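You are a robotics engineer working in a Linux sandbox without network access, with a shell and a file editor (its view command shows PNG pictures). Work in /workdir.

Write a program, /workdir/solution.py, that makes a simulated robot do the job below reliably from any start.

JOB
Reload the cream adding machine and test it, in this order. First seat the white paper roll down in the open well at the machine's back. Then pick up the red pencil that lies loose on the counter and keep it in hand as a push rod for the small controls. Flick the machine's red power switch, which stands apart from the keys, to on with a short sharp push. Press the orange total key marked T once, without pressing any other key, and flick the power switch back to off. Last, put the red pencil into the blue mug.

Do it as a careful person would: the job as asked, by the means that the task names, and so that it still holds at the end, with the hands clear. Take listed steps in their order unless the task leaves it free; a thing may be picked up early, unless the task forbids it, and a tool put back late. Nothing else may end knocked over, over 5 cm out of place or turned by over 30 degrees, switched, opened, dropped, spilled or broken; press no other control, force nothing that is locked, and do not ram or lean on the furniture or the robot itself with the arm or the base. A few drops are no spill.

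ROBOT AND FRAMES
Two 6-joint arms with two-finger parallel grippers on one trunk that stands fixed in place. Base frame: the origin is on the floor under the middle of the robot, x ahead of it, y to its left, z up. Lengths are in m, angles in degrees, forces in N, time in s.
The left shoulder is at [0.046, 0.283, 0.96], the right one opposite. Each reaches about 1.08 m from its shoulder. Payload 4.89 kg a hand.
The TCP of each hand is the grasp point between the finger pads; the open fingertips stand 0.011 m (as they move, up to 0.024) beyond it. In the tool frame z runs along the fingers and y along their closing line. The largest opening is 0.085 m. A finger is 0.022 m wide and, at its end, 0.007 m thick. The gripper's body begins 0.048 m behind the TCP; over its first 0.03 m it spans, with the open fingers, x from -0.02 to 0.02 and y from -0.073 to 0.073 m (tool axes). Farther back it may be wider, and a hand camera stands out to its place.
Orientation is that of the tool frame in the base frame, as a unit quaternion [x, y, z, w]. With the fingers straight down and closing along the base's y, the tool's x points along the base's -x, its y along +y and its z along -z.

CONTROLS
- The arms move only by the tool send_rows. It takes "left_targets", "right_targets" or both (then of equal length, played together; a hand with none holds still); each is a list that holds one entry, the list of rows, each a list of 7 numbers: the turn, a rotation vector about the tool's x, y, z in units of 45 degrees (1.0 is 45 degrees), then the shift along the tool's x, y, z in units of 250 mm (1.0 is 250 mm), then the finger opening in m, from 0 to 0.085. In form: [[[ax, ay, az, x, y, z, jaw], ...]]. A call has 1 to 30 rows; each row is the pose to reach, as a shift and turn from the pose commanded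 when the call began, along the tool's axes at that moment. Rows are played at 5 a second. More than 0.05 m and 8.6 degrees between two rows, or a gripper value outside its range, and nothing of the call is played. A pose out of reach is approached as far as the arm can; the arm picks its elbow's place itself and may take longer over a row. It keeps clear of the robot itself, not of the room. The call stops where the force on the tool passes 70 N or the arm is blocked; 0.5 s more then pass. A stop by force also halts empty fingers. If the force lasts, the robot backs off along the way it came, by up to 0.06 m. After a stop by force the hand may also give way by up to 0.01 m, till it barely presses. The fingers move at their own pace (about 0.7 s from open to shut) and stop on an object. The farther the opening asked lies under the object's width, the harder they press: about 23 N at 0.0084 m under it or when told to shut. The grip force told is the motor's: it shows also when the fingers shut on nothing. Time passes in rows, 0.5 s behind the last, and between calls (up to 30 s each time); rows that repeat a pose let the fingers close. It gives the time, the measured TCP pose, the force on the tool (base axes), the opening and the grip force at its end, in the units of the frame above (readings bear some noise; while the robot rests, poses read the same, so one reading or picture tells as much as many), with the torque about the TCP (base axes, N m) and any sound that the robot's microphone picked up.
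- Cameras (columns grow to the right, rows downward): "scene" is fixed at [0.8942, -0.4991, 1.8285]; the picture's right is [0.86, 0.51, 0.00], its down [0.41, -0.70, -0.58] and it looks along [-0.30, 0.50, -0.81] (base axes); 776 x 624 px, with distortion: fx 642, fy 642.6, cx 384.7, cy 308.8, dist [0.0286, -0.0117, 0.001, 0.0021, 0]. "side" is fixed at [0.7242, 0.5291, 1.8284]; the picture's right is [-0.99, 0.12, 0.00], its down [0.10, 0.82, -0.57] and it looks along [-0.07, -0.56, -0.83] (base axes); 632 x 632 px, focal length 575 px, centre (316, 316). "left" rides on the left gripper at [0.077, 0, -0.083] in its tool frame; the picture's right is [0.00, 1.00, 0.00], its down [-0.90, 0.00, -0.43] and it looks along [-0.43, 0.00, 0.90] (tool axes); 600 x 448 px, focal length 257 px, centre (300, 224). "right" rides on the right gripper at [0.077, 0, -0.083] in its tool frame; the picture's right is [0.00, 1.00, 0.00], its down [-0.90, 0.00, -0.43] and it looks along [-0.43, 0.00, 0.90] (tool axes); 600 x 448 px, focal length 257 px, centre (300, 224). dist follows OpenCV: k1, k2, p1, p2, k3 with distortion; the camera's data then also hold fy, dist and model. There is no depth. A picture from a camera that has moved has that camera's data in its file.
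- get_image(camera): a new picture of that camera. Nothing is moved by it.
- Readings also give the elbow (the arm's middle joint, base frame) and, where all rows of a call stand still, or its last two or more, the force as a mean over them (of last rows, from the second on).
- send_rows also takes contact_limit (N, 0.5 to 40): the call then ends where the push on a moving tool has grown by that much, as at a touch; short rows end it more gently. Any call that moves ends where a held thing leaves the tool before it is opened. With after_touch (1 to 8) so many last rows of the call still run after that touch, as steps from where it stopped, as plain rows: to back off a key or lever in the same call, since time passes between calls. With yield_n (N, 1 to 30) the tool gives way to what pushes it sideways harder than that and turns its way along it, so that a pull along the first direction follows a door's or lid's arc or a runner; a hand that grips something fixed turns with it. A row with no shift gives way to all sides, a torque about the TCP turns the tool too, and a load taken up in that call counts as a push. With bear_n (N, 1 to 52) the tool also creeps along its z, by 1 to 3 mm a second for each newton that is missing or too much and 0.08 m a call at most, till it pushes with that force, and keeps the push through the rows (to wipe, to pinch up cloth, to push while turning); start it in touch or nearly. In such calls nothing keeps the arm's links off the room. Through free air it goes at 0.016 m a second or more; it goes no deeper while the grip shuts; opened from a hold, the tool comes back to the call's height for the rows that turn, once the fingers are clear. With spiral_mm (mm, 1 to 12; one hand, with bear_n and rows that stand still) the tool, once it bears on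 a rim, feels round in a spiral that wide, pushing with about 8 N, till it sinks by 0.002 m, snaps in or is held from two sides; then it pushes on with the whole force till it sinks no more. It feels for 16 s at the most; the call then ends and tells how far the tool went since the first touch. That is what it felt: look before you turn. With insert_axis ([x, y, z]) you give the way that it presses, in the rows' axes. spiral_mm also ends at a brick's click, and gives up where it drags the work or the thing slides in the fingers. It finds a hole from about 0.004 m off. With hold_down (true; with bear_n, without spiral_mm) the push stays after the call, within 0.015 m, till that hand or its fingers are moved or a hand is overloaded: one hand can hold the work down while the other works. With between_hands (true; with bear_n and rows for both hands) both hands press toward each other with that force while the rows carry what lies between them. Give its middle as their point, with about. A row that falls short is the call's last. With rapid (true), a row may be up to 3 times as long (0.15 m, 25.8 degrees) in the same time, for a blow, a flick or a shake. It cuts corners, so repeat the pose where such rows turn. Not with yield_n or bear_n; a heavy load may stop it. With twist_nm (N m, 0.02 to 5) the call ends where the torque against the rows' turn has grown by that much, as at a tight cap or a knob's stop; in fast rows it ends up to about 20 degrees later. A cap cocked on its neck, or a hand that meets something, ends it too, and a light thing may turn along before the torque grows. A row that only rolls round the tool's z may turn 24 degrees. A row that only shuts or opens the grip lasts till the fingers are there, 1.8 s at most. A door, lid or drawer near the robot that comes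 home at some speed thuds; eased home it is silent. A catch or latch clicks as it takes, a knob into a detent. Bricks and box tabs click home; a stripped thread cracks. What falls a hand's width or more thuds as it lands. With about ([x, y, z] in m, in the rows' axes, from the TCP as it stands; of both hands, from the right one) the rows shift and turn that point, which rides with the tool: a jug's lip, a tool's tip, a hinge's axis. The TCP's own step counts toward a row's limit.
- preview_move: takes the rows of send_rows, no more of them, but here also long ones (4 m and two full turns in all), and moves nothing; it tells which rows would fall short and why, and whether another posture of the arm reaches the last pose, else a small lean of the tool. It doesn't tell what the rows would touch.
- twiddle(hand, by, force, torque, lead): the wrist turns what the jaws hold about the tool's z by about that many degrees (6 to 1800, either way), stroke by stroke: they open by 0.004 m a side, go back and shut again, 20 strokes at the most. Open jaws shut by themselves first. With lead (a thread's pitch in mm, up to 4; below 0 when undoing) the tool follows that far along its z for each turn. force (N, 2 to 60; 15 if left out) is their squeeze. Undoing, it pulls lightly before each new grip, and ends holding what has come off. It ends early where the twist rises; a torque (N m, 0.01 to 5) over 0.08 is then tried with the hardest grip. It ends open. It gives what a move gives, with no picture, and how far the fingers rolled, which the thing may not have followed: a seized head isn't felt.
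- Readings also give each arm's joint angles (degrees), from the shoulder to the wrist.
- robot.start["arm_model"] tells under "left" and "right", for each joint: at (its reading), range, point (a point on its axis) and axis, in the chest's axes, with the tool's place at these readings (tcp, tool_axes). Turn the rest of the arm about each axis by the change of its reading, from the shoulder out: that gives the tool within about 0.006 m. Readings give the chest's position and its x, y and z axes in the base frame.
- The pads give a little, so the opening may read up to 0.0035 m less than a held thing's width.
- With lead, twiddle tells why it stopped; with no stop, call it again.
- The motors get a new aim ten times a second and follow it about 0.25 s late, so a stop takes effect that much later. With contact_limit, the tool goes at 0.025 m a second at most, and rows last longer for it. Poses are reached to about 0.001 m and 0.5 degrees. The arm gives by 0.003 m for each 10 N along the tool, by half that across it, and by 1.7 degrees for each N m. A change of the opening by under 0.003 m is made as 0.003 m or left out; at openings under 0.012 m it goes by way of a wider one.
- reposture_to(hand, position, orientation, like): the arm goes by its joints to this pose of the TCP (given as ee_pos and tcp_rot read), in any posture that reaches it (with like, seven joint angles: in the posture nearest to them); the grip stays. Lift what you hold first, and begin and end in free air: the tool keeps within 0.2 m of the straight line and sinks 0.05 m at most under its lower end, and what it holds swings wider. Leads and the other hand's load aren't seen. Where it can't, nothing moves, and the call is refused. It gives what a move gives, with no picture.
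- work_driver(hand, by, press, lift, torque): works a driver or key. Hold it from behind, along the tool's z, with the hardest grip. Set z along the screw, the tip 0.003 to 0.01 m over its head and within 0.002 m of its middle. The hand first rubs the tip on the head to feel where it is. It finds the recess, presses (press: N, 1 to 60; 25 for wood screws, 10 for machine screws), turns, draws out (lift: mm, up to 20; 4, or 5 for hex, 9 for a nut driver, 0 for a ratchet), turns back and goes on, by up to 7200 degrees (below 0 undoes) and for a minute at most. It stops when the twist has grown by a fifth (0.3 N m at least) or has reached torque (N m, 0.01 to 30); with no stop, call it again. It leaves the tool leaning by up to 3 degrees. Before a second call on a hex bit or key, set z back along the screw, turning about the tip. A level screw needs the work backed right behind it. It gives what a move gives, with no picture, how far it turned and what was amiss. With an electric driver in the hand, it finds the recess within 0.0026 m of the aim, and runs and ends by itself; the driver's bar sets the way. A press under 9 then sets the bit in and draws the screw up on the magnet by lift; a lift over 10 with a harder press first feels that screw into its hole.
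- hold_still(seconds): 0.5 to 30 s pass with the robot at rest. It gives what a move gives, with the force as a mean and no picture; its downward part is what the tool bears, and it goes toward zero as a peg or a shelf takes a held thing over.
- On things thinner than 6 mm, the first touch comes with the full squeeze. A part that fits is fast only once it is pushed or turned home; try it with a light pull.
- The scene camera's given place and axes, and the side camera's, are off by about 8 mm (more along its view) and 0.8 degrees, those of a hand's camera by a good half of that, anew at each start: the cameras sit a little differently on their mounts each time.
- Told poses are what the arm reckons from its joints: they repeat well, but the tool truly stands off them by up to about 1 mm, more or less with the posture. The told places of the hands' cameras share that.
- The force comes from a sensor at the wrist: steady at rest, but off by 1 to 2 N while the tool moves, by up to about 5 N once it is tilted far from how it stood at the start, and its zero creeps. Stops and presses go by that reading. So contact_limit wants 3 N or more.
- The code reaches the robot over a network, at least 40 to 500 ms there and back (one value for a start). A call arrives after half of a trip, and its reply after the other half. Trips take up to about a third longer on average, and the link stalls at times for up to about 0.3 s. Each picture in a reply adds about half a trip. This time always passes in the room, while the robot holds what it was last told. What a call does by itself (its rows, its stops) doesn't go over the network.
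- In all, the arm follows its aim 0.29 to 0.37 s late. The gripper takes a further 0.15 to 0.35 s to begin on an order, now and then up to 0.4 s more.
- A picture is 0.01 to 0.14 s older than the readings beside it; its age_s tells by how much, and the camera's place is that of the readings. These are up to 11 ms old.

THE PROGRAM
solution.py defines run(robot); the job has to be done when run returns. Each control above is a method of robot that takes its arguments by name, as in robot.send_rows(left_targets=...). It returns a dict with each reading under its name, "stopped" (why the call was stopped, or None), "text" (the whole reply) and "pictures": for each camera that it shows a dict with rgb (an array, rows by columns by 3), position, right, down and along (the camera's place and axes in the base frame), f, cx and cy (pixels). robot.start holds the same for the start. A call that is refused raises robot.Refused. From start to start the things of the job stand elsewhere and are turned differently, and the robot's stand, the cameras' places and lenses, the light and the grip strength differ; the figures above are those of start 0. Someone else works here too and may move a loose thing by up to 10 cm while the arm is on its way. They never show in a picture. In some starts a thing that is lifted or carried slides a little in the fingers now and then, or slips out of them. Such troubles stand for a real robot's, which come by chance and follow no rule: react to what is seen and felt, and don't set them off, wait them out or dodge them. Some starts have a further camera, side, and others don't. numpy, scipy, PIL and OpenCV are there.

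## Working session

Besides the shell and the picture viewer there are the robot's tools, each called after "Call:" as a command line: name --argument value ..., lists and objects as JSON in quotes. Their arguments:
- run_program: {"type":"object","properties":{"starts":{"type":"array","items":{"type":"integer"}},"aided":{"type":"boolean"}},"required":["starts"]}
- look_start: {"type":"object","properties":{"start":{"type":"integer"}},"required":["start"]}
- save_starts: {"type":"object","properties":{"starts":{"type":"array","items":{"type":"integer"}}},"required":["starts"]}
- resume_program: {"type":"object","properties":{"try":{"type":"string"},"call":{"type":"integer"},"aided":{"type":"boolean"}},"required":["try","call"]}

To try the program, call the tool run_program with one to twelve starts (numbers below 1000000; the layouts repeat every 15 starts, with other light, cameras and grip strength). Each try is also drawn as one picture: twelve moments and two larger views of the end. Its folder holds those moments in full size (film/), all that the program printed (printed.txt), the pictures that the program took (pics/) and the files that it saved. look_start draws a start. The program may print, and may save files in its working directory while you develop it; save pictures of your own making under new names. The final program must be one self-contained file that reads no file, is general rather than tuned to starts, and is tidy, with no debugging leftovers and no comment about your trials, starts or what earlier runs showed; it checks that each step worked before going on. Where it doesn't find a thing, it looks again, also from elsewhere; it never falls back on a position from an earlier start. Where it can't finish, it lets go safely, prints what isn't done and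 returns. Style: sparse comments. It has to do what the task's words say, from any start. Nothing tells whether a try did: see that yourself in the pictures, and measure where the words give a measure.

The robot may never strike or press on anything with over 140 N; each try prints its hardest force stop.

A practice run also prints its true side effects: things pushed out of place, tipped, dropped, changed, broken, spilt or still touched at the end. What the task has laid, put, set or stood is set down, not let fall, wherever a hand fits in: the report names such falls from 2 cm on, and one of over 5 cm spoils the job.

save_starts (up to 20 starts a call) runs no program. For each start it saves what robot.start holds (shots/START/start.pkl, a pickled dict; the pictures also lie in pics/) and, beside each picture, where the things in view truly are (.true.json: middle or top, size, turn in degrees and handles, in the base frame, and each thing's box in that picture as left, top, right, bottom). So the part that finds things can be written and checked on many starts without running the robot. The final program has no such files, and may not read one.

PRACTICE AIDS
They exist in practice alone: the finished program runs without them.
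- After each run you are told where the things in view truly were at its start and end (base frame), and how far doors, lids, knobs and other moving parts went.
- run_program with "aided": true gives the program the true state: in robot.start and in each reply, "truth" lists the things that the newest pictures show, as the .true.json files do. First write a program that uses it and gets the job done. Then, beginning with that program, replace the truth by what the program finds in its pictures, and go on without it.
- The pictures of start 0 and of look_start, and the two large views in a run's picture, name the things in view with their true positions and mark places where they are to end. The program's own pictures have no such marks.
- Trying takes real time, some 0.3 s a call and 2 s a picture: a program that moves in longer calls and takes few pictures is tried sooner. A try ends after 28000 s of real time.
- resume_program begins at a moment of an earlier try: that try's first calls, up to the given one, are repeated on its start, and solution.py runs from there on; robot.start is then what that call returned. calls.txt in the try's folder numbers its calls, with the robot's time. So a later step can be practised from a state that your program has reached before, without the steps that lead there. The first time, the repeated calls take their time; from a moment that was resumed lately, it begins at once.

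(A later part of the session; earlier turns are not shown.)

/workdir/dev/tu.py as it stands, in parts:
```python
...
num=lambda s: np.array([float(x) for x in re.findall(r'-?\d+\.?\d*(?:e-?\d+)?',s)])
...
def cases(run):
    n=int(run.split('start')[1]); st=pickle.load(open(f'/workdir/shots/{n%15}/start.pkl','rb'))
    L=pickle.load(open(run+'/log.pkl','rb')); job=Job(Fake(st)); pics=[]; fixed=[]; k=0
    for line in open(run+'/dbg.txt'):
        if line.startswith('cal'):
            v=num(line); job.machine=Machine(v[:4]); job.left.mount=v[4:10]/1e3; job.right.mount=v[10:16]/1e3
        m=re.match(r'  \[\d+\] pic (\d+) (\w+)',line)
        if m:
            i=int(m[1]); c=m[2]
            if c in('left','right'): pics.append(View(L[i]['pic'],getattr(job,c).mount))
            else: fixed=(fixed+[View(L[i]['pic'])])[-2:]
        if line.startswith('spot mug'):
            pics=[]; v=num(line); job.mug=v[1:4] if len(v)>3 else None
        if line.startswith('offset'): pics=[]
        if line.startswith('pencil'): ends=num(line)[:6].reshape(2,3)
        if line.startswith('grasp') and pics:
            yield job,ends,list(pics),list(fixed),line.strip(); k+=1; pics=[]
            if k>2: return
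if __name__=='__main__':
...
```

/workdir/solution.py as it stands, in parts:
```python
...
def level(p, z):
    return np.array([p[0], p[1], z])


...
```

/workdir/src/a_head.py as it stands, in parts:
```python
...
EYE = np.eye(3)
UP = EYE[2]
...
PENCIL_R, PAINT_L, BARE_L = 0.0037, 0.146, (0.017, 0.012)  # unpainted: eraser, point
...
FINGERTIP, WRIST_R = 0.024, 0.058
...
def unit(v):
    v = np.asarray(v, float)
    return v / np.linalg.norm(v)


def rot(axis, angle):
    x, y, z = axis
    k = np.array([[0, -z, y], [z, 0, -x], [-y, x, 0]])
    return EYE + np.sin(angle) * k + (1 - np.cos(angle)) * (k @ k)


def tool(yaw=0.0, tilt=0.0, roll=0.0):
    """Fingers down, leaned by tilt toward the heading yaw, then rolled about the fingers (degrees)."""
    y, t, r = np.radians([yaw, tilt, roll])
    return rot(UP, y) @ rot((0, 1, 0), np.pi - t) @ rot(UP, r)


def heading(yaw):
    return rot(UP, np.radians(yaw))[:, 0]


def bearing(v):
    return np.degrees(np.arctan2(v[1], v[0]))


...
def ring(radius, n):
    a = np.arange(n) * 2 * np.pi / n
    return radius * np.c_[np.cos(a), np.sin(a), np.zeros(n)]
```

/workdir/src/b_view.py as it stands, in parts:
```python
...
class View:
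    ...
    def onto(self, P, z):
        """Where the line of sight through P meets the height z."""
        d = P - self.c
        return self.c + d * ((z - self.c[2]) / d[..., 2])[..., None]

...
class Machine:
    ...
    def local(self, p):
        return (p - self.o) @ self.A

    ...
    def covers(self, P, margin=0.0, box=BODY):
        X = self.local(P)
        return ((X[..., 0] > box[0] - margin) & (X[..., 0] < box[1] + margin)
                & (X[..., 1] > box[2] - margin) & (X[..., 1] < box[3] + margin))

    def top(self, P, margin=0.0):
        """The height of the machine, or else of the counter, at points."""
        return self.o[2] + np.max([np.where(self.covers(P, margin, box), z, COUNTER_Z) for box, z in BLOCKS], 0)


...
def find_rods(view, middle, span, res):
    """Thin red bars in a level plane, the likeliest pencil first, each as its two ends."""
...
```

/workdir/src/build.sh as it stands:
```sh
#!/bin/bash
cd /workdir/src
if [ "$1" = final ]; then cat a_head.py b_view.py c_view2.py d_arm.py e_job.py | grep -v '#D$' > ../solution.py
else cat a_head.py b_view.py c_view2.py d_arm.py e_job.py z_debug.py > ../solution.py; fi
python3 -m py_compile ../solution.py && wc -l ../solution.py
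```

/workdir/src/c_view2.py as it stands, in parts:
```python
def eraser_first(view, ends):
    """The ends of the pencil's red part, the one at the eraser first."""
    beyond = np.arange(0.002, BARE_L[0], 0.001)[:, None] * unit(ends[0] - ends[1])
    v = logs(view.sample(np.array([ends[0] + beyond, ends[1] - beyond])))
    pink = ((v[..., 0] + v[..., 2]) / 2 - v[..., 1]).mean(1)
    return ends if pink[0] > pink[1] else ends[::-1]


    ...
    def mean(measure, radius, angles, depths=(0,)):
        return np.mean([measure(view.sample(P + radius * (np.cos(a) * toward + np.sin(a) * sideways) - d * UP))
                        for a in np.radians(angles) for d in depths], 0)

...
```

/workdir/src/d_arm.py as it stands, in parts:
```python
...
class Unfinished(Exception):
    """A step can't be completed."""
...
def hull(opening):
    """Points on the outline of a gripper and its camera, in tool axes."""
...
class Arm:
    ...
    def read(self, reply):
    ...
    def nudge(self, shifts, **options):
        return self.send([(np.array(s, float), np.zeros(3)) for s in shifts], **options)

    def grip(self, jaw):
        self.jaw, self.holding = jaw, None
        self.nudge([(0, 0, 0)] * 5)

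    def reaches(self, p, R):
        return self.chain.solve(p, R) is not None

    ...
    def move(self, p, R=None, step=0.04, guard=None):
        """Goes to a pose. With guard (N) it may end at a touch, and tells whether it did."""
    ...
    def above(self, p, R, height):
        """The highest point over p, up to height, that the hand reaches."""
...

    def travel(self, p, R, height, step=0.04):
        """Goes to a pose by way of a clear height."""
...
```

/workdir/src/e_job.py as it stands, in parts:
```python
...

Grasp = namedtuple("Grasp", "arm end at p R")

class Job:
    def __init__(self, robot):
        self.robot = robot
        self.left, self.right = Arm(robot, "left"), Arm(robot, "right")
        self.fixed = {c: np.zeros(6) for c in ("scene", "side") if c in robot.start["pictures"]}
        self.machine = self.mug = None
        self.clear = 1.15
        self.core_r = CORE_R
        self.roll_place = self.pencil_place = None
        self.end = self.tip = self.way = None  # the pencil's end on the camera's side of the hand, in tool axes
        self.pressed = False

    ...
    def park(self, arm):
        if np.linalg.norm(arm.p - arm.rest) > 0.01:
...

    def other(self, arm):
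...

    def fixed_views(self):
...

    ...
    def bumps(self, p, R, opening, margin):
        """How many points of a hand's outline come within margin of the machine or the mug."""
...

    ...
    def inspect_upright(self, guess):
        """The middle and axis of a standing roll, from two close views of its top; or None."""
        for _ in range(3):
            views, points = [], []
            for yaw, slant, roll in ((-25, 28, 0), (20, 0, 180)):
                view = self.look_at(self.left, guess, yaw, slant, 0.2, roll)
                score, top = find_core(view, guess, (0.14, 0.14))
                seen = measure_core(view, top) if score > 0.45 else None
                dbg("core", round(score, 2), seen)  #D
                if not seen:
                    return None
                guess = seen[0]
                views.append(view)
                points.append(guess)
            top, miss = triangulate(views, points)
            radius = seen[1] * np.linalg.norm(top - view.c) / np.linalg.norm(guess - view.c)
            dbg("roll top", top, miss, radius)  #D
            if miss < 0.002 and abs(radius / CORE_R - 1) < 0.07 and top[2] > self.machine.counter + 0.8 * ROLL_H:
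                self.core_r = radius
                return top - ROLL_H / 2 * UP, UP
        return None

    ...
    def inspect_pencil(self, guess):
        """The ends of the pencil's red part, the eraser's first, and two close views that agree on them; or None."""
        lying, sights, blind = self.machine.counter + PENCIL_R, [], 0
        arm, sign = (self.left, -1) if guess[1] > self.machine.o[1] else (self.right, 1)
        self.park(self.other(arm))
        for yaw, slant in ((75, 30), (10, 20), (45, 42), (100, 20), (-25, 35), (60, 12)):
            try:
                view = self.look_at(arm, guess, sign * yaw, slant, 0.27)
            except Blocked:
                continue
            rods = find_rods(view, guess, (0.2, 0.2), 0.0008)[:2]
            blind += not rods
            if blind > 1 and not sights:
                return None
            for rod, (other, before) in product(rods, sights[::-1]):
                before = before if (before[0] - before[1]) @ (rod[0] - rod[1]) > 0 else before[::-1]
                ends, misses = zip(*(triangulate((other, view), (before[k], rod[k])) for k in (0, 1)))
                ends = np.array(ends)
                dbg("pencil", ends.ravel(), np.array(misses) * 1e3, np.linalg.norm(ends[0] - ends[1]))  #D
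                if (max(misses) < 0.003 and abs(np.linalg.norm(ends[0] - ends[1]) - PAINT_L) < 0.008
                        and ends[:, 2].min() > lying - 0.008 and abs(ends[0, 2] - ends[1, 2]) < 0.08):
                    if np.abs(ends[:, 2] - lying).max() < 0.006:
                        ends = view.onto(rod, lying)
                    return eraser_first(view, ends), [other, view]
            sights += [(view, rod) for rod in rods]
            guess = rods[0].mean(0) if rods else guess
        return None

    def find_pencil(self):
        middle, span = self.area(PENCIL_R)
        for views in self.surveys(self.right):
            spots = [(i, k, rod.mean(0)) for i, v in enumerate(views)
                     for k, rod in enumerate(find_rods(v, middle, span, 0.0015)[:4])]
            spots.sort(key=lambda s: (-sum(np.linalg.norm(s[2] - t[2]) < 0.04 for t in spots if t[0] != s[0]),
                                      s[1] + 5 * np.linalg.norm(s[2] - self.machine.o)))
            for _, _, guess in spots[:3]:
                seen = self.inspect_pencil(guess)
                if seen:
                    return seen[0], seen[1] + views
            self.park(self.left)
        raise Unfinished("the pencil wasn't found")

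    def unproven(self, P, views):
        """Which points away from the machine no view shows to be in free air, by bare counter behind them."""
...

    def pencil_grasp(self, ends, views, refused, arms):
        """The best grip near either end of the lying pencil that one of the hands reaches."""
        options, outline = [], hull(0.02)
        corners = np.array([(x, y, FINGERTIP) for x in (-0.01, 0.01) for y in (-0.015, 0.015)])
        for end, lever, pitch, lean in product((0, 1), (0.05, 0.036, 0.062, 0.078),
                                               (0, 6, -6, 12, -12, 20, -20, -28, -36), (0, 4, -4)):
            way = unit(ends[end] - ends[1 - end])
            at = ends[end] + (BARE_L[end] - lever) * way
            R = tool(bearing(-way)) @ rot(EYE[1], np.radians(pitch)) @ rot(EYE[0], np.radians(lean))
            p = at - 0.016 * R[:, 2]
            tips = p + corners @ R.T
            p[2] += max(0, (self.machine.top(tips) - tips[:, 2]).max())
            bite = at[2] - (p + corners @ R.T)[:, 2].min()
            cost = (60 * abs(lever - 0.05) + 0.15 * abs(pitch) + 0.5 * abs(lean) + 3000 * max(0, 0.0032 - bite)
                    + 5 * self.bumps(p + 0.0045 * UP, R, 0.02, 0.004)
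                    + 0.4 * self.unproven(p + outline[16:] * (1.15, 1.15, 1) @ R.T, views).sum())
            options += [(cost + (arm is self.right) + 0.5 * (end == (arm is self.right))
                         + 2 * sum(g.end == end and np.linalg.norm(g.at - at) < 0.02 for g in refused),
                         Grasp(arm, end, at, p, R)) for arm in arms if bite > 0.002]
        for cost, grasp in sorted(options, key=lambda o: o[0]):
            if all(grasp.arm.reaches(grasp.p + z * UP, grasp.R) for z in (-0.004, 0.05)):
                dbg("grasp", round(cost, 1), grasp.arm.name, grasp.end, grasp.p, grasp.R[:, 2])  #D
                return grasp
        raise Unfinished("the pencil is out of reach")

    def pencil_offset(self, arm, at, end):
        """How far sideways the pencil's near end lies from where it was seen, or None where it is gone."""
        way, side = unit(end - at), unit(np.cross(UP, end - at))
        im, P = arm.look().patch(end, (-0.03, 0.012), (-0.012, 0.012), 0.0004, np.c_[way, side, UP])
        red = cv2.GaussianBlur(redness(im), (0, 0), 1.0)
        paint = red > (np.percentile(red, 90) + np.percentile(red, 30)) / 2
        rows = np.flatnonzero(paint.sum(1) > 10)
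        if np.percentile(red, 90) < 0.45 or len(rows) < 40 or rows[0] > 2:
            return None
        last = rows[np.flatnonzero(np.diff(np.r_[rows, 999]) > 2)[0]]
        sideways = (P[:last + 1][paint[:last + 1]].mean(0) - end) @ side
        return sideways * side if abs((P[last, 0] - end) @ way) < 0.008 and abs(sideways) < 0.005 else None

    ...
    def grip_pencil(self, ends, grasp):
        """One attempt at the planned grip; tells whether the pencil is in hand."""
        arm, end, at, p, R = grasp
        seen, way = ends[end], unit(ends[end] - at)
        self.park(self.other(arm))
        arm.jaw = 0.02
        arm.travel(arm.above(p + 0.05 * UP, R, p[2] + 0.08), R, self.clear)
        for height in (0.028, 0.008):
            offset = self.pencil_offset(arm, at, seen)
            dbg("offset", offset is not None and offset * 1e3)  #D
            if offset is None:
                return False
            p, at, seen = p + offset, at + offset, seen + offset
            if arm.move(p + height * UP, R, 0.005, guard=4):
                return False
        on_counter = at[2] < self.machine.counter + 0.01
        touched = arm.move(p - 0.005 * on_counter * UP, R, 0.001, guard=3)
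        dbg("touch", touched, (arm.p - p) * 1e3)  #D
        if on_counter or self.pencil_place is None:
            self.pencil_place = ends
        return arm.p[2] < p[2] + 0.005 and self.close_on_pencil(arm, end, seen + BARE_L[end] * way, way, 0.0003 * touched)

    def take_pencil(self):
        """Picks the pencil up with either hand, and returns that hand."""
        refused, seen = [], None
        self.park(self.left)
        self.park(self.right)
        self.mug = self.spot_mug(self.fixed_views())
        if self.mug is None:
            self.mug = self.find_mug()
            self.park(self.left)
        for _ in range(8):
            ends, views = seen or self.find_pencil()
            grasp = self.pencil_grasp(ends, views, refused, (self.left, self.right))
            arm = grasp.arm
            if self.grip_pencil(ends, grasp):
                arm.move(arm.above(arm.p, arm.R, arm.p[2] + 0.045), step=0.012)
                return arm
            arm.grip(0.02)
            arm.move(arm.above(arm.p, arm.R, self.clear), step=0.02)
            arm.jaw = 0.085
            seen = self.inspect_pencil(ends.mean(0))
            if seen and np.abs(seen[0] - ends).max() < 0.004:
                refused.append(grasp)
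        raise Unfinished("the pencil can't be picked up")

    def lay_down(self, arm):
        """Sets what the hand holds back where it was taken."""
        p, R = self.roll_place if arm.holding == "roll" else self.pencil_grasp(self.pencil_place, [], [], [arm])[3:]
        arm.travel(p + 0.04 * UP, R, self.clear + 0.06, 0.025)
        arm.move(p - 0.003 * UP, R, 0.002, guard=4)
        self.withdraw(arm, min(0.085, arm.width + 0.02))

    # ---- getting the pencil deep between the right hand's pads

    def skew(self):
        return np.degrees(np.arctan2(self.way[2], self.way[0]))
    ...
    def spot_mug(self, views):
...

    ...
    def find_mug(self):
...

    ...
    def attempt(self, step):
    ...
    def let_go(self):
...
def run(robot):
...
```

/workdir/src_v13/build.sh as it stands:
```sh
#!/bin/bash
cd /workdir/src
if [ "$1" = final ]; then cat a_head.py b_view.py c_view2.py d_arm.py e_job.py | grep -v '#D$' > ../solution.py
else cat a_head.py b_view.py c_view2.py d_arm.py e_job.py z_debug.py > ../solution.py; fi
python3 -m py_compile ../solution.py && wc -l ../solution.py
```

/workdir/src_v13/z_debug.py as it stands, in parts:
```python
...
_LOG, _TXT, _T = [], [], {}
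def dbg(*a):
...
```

View /workdir/pics/m.png

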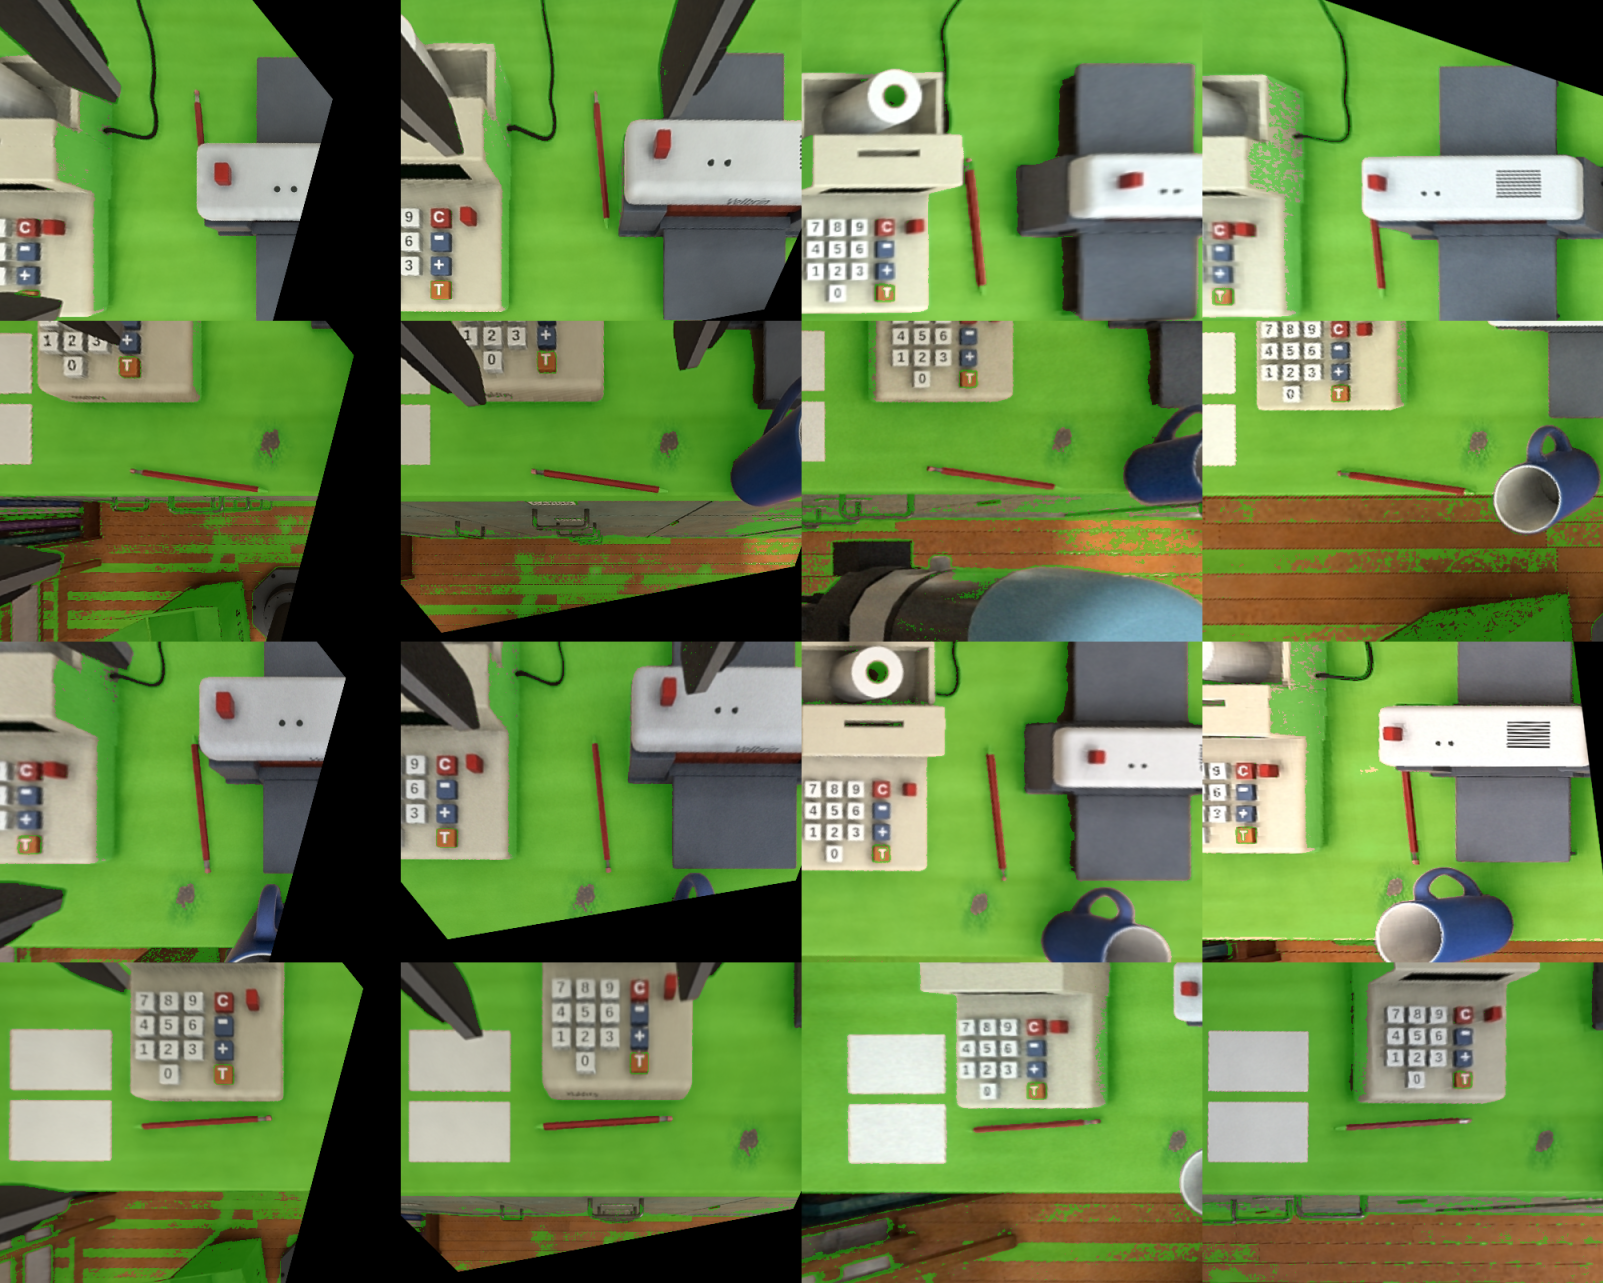

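```bash
cd /workdir; python3 - <<'E'
p='/workdir/src/e_job.py'; s=open(p).read()
a=s.index('    def pencil_grasp('); b=s.index('    def pencil_offset(')
s=s[:a]+'''    def crowding(self, p, R, opening, views):
        """A count of the points of a hand's outline that may meet something."""
        return (12 * self.bumps(p + 0.0045 * UP, R, opening, 0.004)
                + self.unproven(p + hull(opening)[16:] * (1.15, 1.15, 1) @ R.T, views).sum())

    def pencil_grasp(self, ends, views, arms):
        """The best grip near either end of the lying pencil that one of the hands reaches, or None."""
        options = []
        corners = np.array([(x, y, FINGERTIP) for x in (-0.01, 0.01) for y in (-0.015, 0.015)])
        for end, lever, pitch, lean in product((0, 1), (0.05, 0.036, 0.062, 0.078),
                                               (0, 6, -6, 12, -12, 20, -20, -28, -36), (0, 4, -4)):
            way = unit(ends[end] - ends[1 - end])
            at = ends[end] + (BARE_L[end] - lever) * way
            R = astride(way, pitch, lean)
            p = at - 0.016 * R[:, 2]
            tips = p + corners @ R.T
            p[2] += max(0, (self.machine.top(tips) - tips[:, 2]).max())
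            bite, crowding = at[2] - (p + corners @ R.T)[:, 2].min(), self.crowding(p, R, 0.02, views)
            cost = (60 * abs(lever - 0.05) + 0.15 * abs(pitch) + 0.5 * abs(lean) + 3000 * max(0, 0.0032 - bite)
                    + 0.6 * crowding + 3 * sum(np.linalg.norm(place - at) < 0.02 for place in self.refusals))
            options += [(cost + (arm is self.right) + 0.5 * (end == (arm is self.right)),
                         Grasp(arm, end, at, p, R, crowding)) for arm in arms if bite > 0.002]
        for cost, grasp in sorted(options, key=lambda o: o[0]):
            if all(grasp.arm.reaches(grasp.p + z * UP, grasp.R) for z in (-0.004, 0.05)):
                dbg("grasp", round(cost, 1), grasp.arm.name, grasp.end, grasp.p, grasp.R[:, 2], grasp.crowding)  #D
                return grasp
        return None

    def roomier(self, ends, views):
        """The shift over the counter that gives the lying pencil the most room near the machine's keys."""
        line = np.linspace(*ends, 7) + np.linspace(0.02, -0.02, 7)[:, None] * unit(ends[0] - ends[1])
        around = line[1:-1, None] + np.r_[ring(0.04, 8) + 0.03 * UP, ring(0.07, 8) + 0.06 * UP]

        def cost(shift):
            swept, x = np.linspace(line + 0.3 * shift, line + shift, 5), self.machine.local(line + shift)[:, 0]
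            return (20 * self.machine.covers(swept, 0.005).sum() + 3 * self.unproven(swept + 0.008 * UP, views).sum()
                    + (self.machine.covers(around + shift) | self.unproven(around + shift, views)).sum()
                    + 100 * np.linalg.norm(shift) + 300 * max(0, x.mean() - 0.02) + 3000 * max(0, -0.09 - x.min()))

        return min(np.concatenate([ring(r, 24) for r in (0.035, 0.06, 0.09)]), key=cost)

    def drag_plan(self, ends, views):
        """A hand, the pose in which its shut fingers rest on the pencil, and the shift to make; or None."""
        way, shift, options = unit(ends[0] - ends[1]), self.roomier(ends, views), []
        for place, pitch, lean, roll in product((0, -0.025, 0.025, -0.05, 0.05), (0, 12, -12, 24, -24, 36, -36),
                                                (0, 8, -8), (0, 90, 180, 270)):
            R = astride(way, pitch, lean) @ rot(UP, np.radians(roll))
            p = ends.mean(0) + place * way + (PENCIL_R + 0.009 * abs(R[:, 2] @ way)) * UP - FINGERTIP * R[:, 2]
            options.append((self.crowding(p, R, 0, views) + self.crowding(p + shift, R, 0, views)
                            + 30 * abs(place) + 0.05 * abs(pitch) + 0.1 * abs(lean), p, R))
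        for (cost, p, R), arm in product(sorted(options, key=lambda o: o[0]), (self.left, self.right)):
            if cost < 12 and all(arm.reaches(p + d, R) for d in (-0.005 * UP, 0.06 * UP, shift, shift + 0.06 * UP)):
                dbg("drag", round(cost, 1), arm.name, p, R[:, 2], R[:, 0], shift)  #D
                return arm, p, R, shift
        return None

    def drag_pencil(self, arm, p, R, shift):
        self.park(self.other(arm))
        arm.jaw = 0.0
        arm.travel(p + 0.06 * UP, R, self.clear)
        if (not arm.move(p + 0.006 * UP, R, 0.005, guard=3) and arm.move(p - 0.004 * UP, R, 0.001, guard=3)
                and arm.p[2] < p[2] + 0.004):
            arm.nudge([(0, 0, 0)] * 3 + list(np.linspace(0, 1, 21)[1:, None] * shift), bear_n=4)
        arm.move(arm.above(arm.p, arm.R, self.clear), step=0.02)
        arm.jaw = 0.085

'''+s[b:]
s=s.replace('Grasp = namedtuple("Grasp", "arm end at p R")','Grasp = namedtuple("Grasp", "arm end at p R crowding")')
s=s.replace("        arm, end, at, p, R = grasp\n","        arm, end, at, p, R, _ = grasp\n")
s=s.replace('''        self.roll_place = self.pencil_place = None
''','''        self.roll_place = self.pencil_place = None
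        self.refusals = []  # places at which the pencil couldn't be gripped
''')
a=s.index('    def take_pencil('); b=s.index('    def lay_down(')
s=s[:a]+'''    def take_pencil(self):
        """Picks the pencil up with either hand, and returns that hand."""
        seen, drags = None, 0
        self.park(self.left)
        self.park(self.right)
        self.mug = self.spot_mug(self.fixed_views())
        if self.mug is None:
            self.mug = self.find_mug()
            self.park(self.left)
        for _ in range(8):
            ends, views = seen or self.find_pencil()
            grasp = self.pencil_grasp(ends, views, (self.left, self.right))
            hemmed = grasp is None or grasp.crowding > 3 or len(self.refusals) > 1
            drag = hemmed and drags < 3 and ends[:, 2].max() < self.machine.counter + 0.01 and self.drag_plan(ends, views)
            if drag:
                self.drag_pencil(*drag)
                seen, drags, self.refusals = self.inspect_pencil(ends.mean(0) + drag[3]), drags + 1, []
                continue
            if grasp is None:
                raise Unfinished("the pencil is out of reach")
            arm = grasp.arm
            if self.grip_pencil(ends, grasp):
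                self.refusals = []
                arm.move(arm.above(arm.p, arm.R, arm.p[2] + 0.045), step=0.012)
                return arm
            arm.grip(0.02)
            arm.move(arm.above(arm.p, arm.R, self.clear), step=0.02)
            arm.jaw = 0.085
            seen = self.inspect_pencil(ends.mean(0))
            if seen and np.abs(seen[0] - ends).max() < 0.004:
                self.refusals.append(grasp.at)
        raise Unfinished("the pencil can't be picked up")

'''+s[b:]
s=s.replace('''        p, R = self.roll_place if arm.holding == "roll" else self.pencil_grasp(self.pencil_place, [], [], [arm])[3:]
''','''        grasp = arm.holding == "pencil" and self.pencil_grasp(self.pencil_place, [], [arm])
        if grasp is None:
            raise Unfinished("there is no place for the pencil within reach")
        p, R = (grasp.p, grasp.R) if grasp else self.roll_place
''')
s=s.replace("return eraser_first(view, ends), [other, view]","return eraser_first(view, ends), views")
s=s.replace('''        """The ends of the pencil's red part, the eraser's first, and two close views that agree on them; or None."""
        lying, sights, blind = self.machine.counter + PENCIL_R, [], 0
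''','''        """The ends of the pencil's red part, the eraser's first, once two close views agree, and the views; or None."""
        lying, views, sights, blind = self.machine.counter + PENCIL_R, [], [], 0
''')
s=s.replace('''            rods = find_rods(view, guess, (0.2, 0.2), 0.0008)[:2]
''','''            views.append(view)
            rods = find_rods(view, guess, (0.2, 0.2), 0.0008)[:2]
''')
open(p,'w').write(s)
p='/workdir/src/a_head.py'; s=open(p).read()
s=s.replace('''def heading(yaw):''','''def astride(way, pitch, lean):
    """Fingers down to both sides of a rod, camera toward way; pitched along it and leaned across it (degrees)."""
    return tool(bearing(-way)) @ rot(EYE[1], np.radians(pitch)) @ rot(EYE[0], np.radians(lean))


def heading(yaw):''')
open(p,'w').write(s)
p='/workdir/dev/tu.py'; s=open(p).read()
s=s.replace("        if line.startswith('pencil'): ends=num(line)[:6].reshape(2,3)\n","""        if line.startswith('pencil'):
            ends=num(line)[:6].reshape(2,3); z=job.machine.counter+PENCIL_R
            if np.abs(ends[:,2]-z).max()<0.006: ends=pics[-1].onto(ends,z)
""")
a=s.index("        try: g=")
s=s[:a]+'''        import time; t=time.time()
        g=job.pencil_grasp(ends,pics+fixed,(job.left,job.right)); t1=time.time()
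        g2=job.pencil_grasp(ends,pics,(job.left,job.right))
        print(run[-12:],len(pics),ends.mean(0).round(2),round(bearing(ends[0]-ends[1])),g and S._TXT[0],g2 and g2.crowding, round(t1-t,1))
        if ends[:,2].max()<0.89 and (not g or g.crowding>2 or g2.crowding>3):
            t=time.time(); d=job.drag_plan(ends,pics); print('      ',d and S._TXT[-1],round(time.time()-t,1))
'''
open(p,'w').write(s)
E
src/build.sh; cd dev; python3 tu.py '018_*' '019_*' '020_*' '014_*' | cut -c1-150
```

```text
1531 ../solution.py
/014_start10 2 [0.74 0.13 0.88] -86 grasp 0.0 left 1 [0.7376 0.1622 0.9041] [ 0. -0. -1.] 0 0 0.2
/014_start10 2 [0.74 0.19 0.88] -86 grasp 8.2 left 1 [0.74   0.2477 0.9062] [ 0.1075 -0.5806 -0.807 ] 0 9 0.2
       drag 0.0 left [0.7449 0.1903 0.9115] [-0.  0. -1.] [ 0.0646 -0.9979 -0.    ] [-0.03  -0.052  0.   ] 0.3
/014_start10 2 [0.74 0.19 0.88] -87 grasp 2.8 left 1 [0.7392 0.238  0.9051] [ 0.0697  0.0035 -0.9976] 0 1 0.1
14_start1015 2 [0.74 0.13 0.88] 94 grasp 0.5 left 0 [0.7372 0.1674 0.9046] [ 0. -0. -1.] 0 0 0.2
/014_start11 2 [ 0.83 -0.01  0.88] 173 grasp 0.5 left 0 [ 0.7876 -0.0086  0.904 ] [ 0. -0. -1.] 0 0 0.2
/014_start13 2 [0.67 0.13 0.88] -105 grasp 0.0 left 1 [0.678  0.164  0.9034] [-0. -0. -1.] 0 0 0.1
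/014_start16 2 [ 0.8  -0.02  0.88] 167 grasp 0.5 left 0 [ 0.7654 -0.0061  0.9036] [ 0. -0. -1.] 0 0 0.2
14_start2022 2 [ 0.84 -0.07  0.88] -174 grasp 1.3 left 0 [ 0.7895 -0.0726  0.904 ] [ 0.  0. -1.] 0 0 0.2
s/014_start6 2 [ 0.69 -0.04  0.88] 161 grasp 1.1 left 0 [ 0.6515 -0.0227  0.9037] [ 0. -0. -1.] 1 1 0.2
s/014_start8 2 [ 0.77 -0.05  0.88] 160 grasp 0.5 left 0 [ 0.7291 -0.0382  0.9036] [ 0. -0. -1.] 0 1 0.2
/018_start10 2 [0.74 0.13 0.88] 94 grasp 0.5 left 0 [0.7375 0.1665 0.904 ] [ 0. -0. -1.] 0 0 0.2
18_start1015 2 [0.74 0.13 0.88] 94 grasp 0.5 left 0 [0.7373 0.1677 0.9046] [ 0. -0. -1.] 0 0 0.2
18_start1015 6 [ 0.75 -0.06  0.88] -93 grasp 0.0 left 1 [ 0.7496 -0.0284  0.9046] [-0. -0. -1.] 0 0 0.3
/018_start14 2 [ 0.88 -0.05  0.89] -174 grasp 1.8 right 0 [ 0.8241 -0.0569  0.906 ] [ 0.  0. -1.] 0 2 0.2
s/018_start4 2 [ 0.8  -0.01  0.88] 166 grasp 0.5 left 0 [0.7633 0.0023 0.904 ] [ 0. -0. -1.] 0 0 0.2
s/019_start0 2 [ 0.65 -0.01  0.88] 99 grasp 0.6 left 1 [ 0.6526 -0.0471  0.9053] [-0.  0. -1.] 1 3 0.2
s/019_start0 2 [ 0.68 -0.01  0.88] -106 grasp 0.0 left 1 [0.6862 0.0206 0.9053] [-0. -0. -1.] 0 0 0.2
/019_start12 2 [ 0.84 -0.07  0.88] -174 grasp 1.0 right 0 [ 0.8036 -0.072   0.9035] [ 0.  0. -1.] 0 0 0.2
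/019_start12 2 [ 0.83 -0.06  0.88] -158 grasp 0.5 left 0 [ 0.7934 -0.0742  0.9035] [ 0.  0. -1.] 0 2 0.2
/019_start13 2 [0.67 0.13 0.88] -105 grasp 0.0 left 1 [0.6779 0.1638 0.9034] [-0. -0. -1.] 0 0 0.2
s/019_start2 2 [ 0.69 -0.01  0.88] -101 grasp 0.0 left 1 [0.6964 0.0282 0.9039] [-0. -0. -1.] 0 3 0.2
s/019_start3 2 [ 0.78 -0.05  0.88] -177 grasp 0.5 left 0 [ 0.7408 -0.0552  0.9043] [ 0.  0. -1.] 0 0 0.2
s/019_start3 2 [ 0.79 -0.07  0.88] 138 grasp 0.9 left 1 [ 0.8123 -0.0877  0.9052] [ 0.0773 -0.0704 -0.9945] 0 0 0.2
s/019_start5 2 [0.62 0.04 0.88] -98 grasp 2.8 left 0 [ 0.6172 -0.0125  0.904 ] [-0.0153 -0.1034 -0.9945] 1 2 0.2
s/019_start7 2 [ 0.64 -0.01  0.88] -114 grasp 0.6 left 1 [0.6518 0.0181 0.9028] [-0. -0. -1.] 1 1 0.2
s/019_start9 2 [0.73 0.02 0.89] 96 grasp 0.0 left 1 [ 0.7386 -0.0131  0.9054] [-0.  0. -1.] 0 0 0.2
/020_start11 2 [ 0.83 -0.01  0.88] 173 grasp 0.5 left 0 [ 0.7875 -0.0086  0.9039] [ 0. -0. -1.] 0 0 0.2
/020_start11 35 [0.92 0.05 0.95] 178 grasp 2.2 left 0 [0.8653 0.0553 0.9718] [ 0.1045 -0.0034 -0.9945] 0 0 1.4
/020_start11 5 [0.9  0.05 0.95] 156 grasp 2.1 left 0 [0.8773 0.062  0.9528] [ 0.0958 -0.0418 -0.9945] 0 0 0.6
/020_start14 2 [ 0.88 -0.05  0.89] -174 grasp 1.8 right 0 [ 0.8238 -0.0569  0.9057] [ 0.  0. -1.] 0 2 0.2
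/020_start14 5 [ 0.96 -0.08  0.89] -175 grasp 7.1 right 0 [ 0.9302 -0.0815  0.9073] [ 0.207   0.019  -0.9781] 6 8 4.3
       drag 3.0 right [ 0.9512 -0.0762  0.9144] [ 0.4138 -0.1018 -0.9047] [-0.0342  0.9913 -0.1271] [-0.0869  0.0233  0.    ] 3.0
/020_start14 5 [ 0.96 -0.08  0.89] -175 grasp 7.1 right 0 [ 0.9304 -0.081   0.9073] [ 0.2071  0.0185 -0.9781] 6 8 4.3
       drag 3.0 right [ 0.9515 -0.0758  0.9144] [ 0.4135 -0.1029 -0.9047] [-0.0315  0.9914 -0.1271] [-0.0869  0.0233  0.    ] 3.0
s/020_start2 2 [ 0.69 -0.01  0.88] 79 grasp 0.0 left 1 [ 0.6827 -0.0394  0.904 ] [ 0.  0. -1.] 0 6 0.2
       drag 0.6 right [ 0.6906 -0.0008  0.9127] [-0.0414 -0.2037 -0.9781] [ 0.9799 -0.1993 -0.    ] [0.035 0.    0.   ] 0.5
s/020_start2 6 [0.84 0.09 0.94] 178 grasp 0.5 left 0 [0.8016 0.0923 0.945 ] [ 0. -0. -1.] 0 0 0.3
s/020_start4 2 [ 0.8  -0.01  0.88] 166 grasp 0.5 left 0 [0.7628 0.0024 0.9044] [ 0. -0. -1.] 0 0 0.2
s/020_start8 2 [ 0.77 -0.05  0.88] 160 grasp 0.5 left 0 [ 0.729  -0.0381  0.9033] [ 0. -0. -1.] 0 1 0.2
s/020_start8 29 [0.84 0.11 0.93] 179 grasp 0.5 left 0 [0.8036 0.1058 0.9443] [ 0. -0. -1.] 0 0 0.8
s/020_start9 2 [0.73 0.02 0.89] 96 grasp 0.0 left 1 [ 0.7384 -0.0132  0.9056] [-0.  0. -1.] 0 0 0.2
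s/020_start9 6 [0.83 0.1  0.93] 179 grasp 0.0 left 1 [0.8641 0.099  0.9575] [-0.  0. -1.] 0 0 0.3
```

```bash
cd /workdir; python3 - <<'E'
p='/workdir/src/e_job.py'; s=open(p).read()
s=s.replace('''                if seen:
                    return seen[0], seen[1] + views
''','''                if seen:
                    return seen
''')
s=s.replace('''        self.mug = self.spot_mug(self.fixed_views())
        if self.mug is None:
''','''        overview = self.fixed_views()
        self.mug = self.spot_mug(overview)
        if self.mug is None:
''')
s=s.replace('''            ends, views = seen or self.find_pencil()
''','''            ends, views = seen or self.find_pencil()
            views += overview
''')
s=s.replace('''            hemmed = grasp is None or grasp.crowding > 3 or len(self.refusals) > 1
            drag = hemmed and drags < 3 and ends[:, 2].max() < self.machine.counter + 0.01 and self.drag_plan(ends, views)
''','''            hemmed = grasp is None or grasp.crowding > 3 or len(self.refusals) > 1
            flat = ends[:, 2].max() < self.machine.counter + 0.01
            drag = hemmed and flat and drags < 3 and self.drag_plan(ends, views)
''')
open(p,'w').write(s)
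E
cat > src/x_shift.py <<'E'

def _run(robot):
    job = Job(robot)
    job.attempt(job.survey_machine)
    T = {t['name']: t for t in robot.get_image(camera='scene')['truth']}
    c, yaw = np.array(T['pencil']['centre']), T['pencil']['yaw']
    shift = np.r_[min(SHIFTS.items(), key=lambda kv: np.linalg.norm(np.array(kv[0]) - c[:2]))[1], 0]
    ends = c + np.outer([1, -1], heading(yaw)) * 0.073
    job.mug = level(T['mug']['centre'], 0.975)
    job.roomier = lambda *a: shift
    views = job.fixed_views() + job.inspect_pencil(c)[1]
    plan = job.drag_plan(ends, views)
    if plan: job.drag_pencil(*plan)
    del job.roomier
    job.park(job.left); job.park(job.right)
    print('setup', bool(plan), [(t['centre'], t['yaw']) for t in robot.get_image(camera='scene')['truth'] if t['name'] == 'pencil'])
    dbg('== switch on')
    try:
        job.attempt(job.secure_pencil)
        print('held')
        job.attempt(job.put_pencil_away)
    except Unfinished as e:
        print('FAILED', e)
    job.let_go()
E
src/build.sh; cat >> solution.py <<'E'
SHIFTS = {(0.877, -0.052): (0.07, -0.03), (0.842, -0.067): (0.07, -0.01), (0.826, -0.014): (0.07, 0.022), (0.78, -0.053): (-0.05, -0.085),
          (0.736, 0.022): (0.008, 0.085), (0.689, -0.005): (0.0, -0.07), (0.803, -0.014): (0.09, -0.0), (0.801, -0.007): (-0.07, -0.05)}
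E
cat src/x_shift.py >> solution.py; python3 -m py_compile solution.py
```

```text
1534 ../solution.py
```

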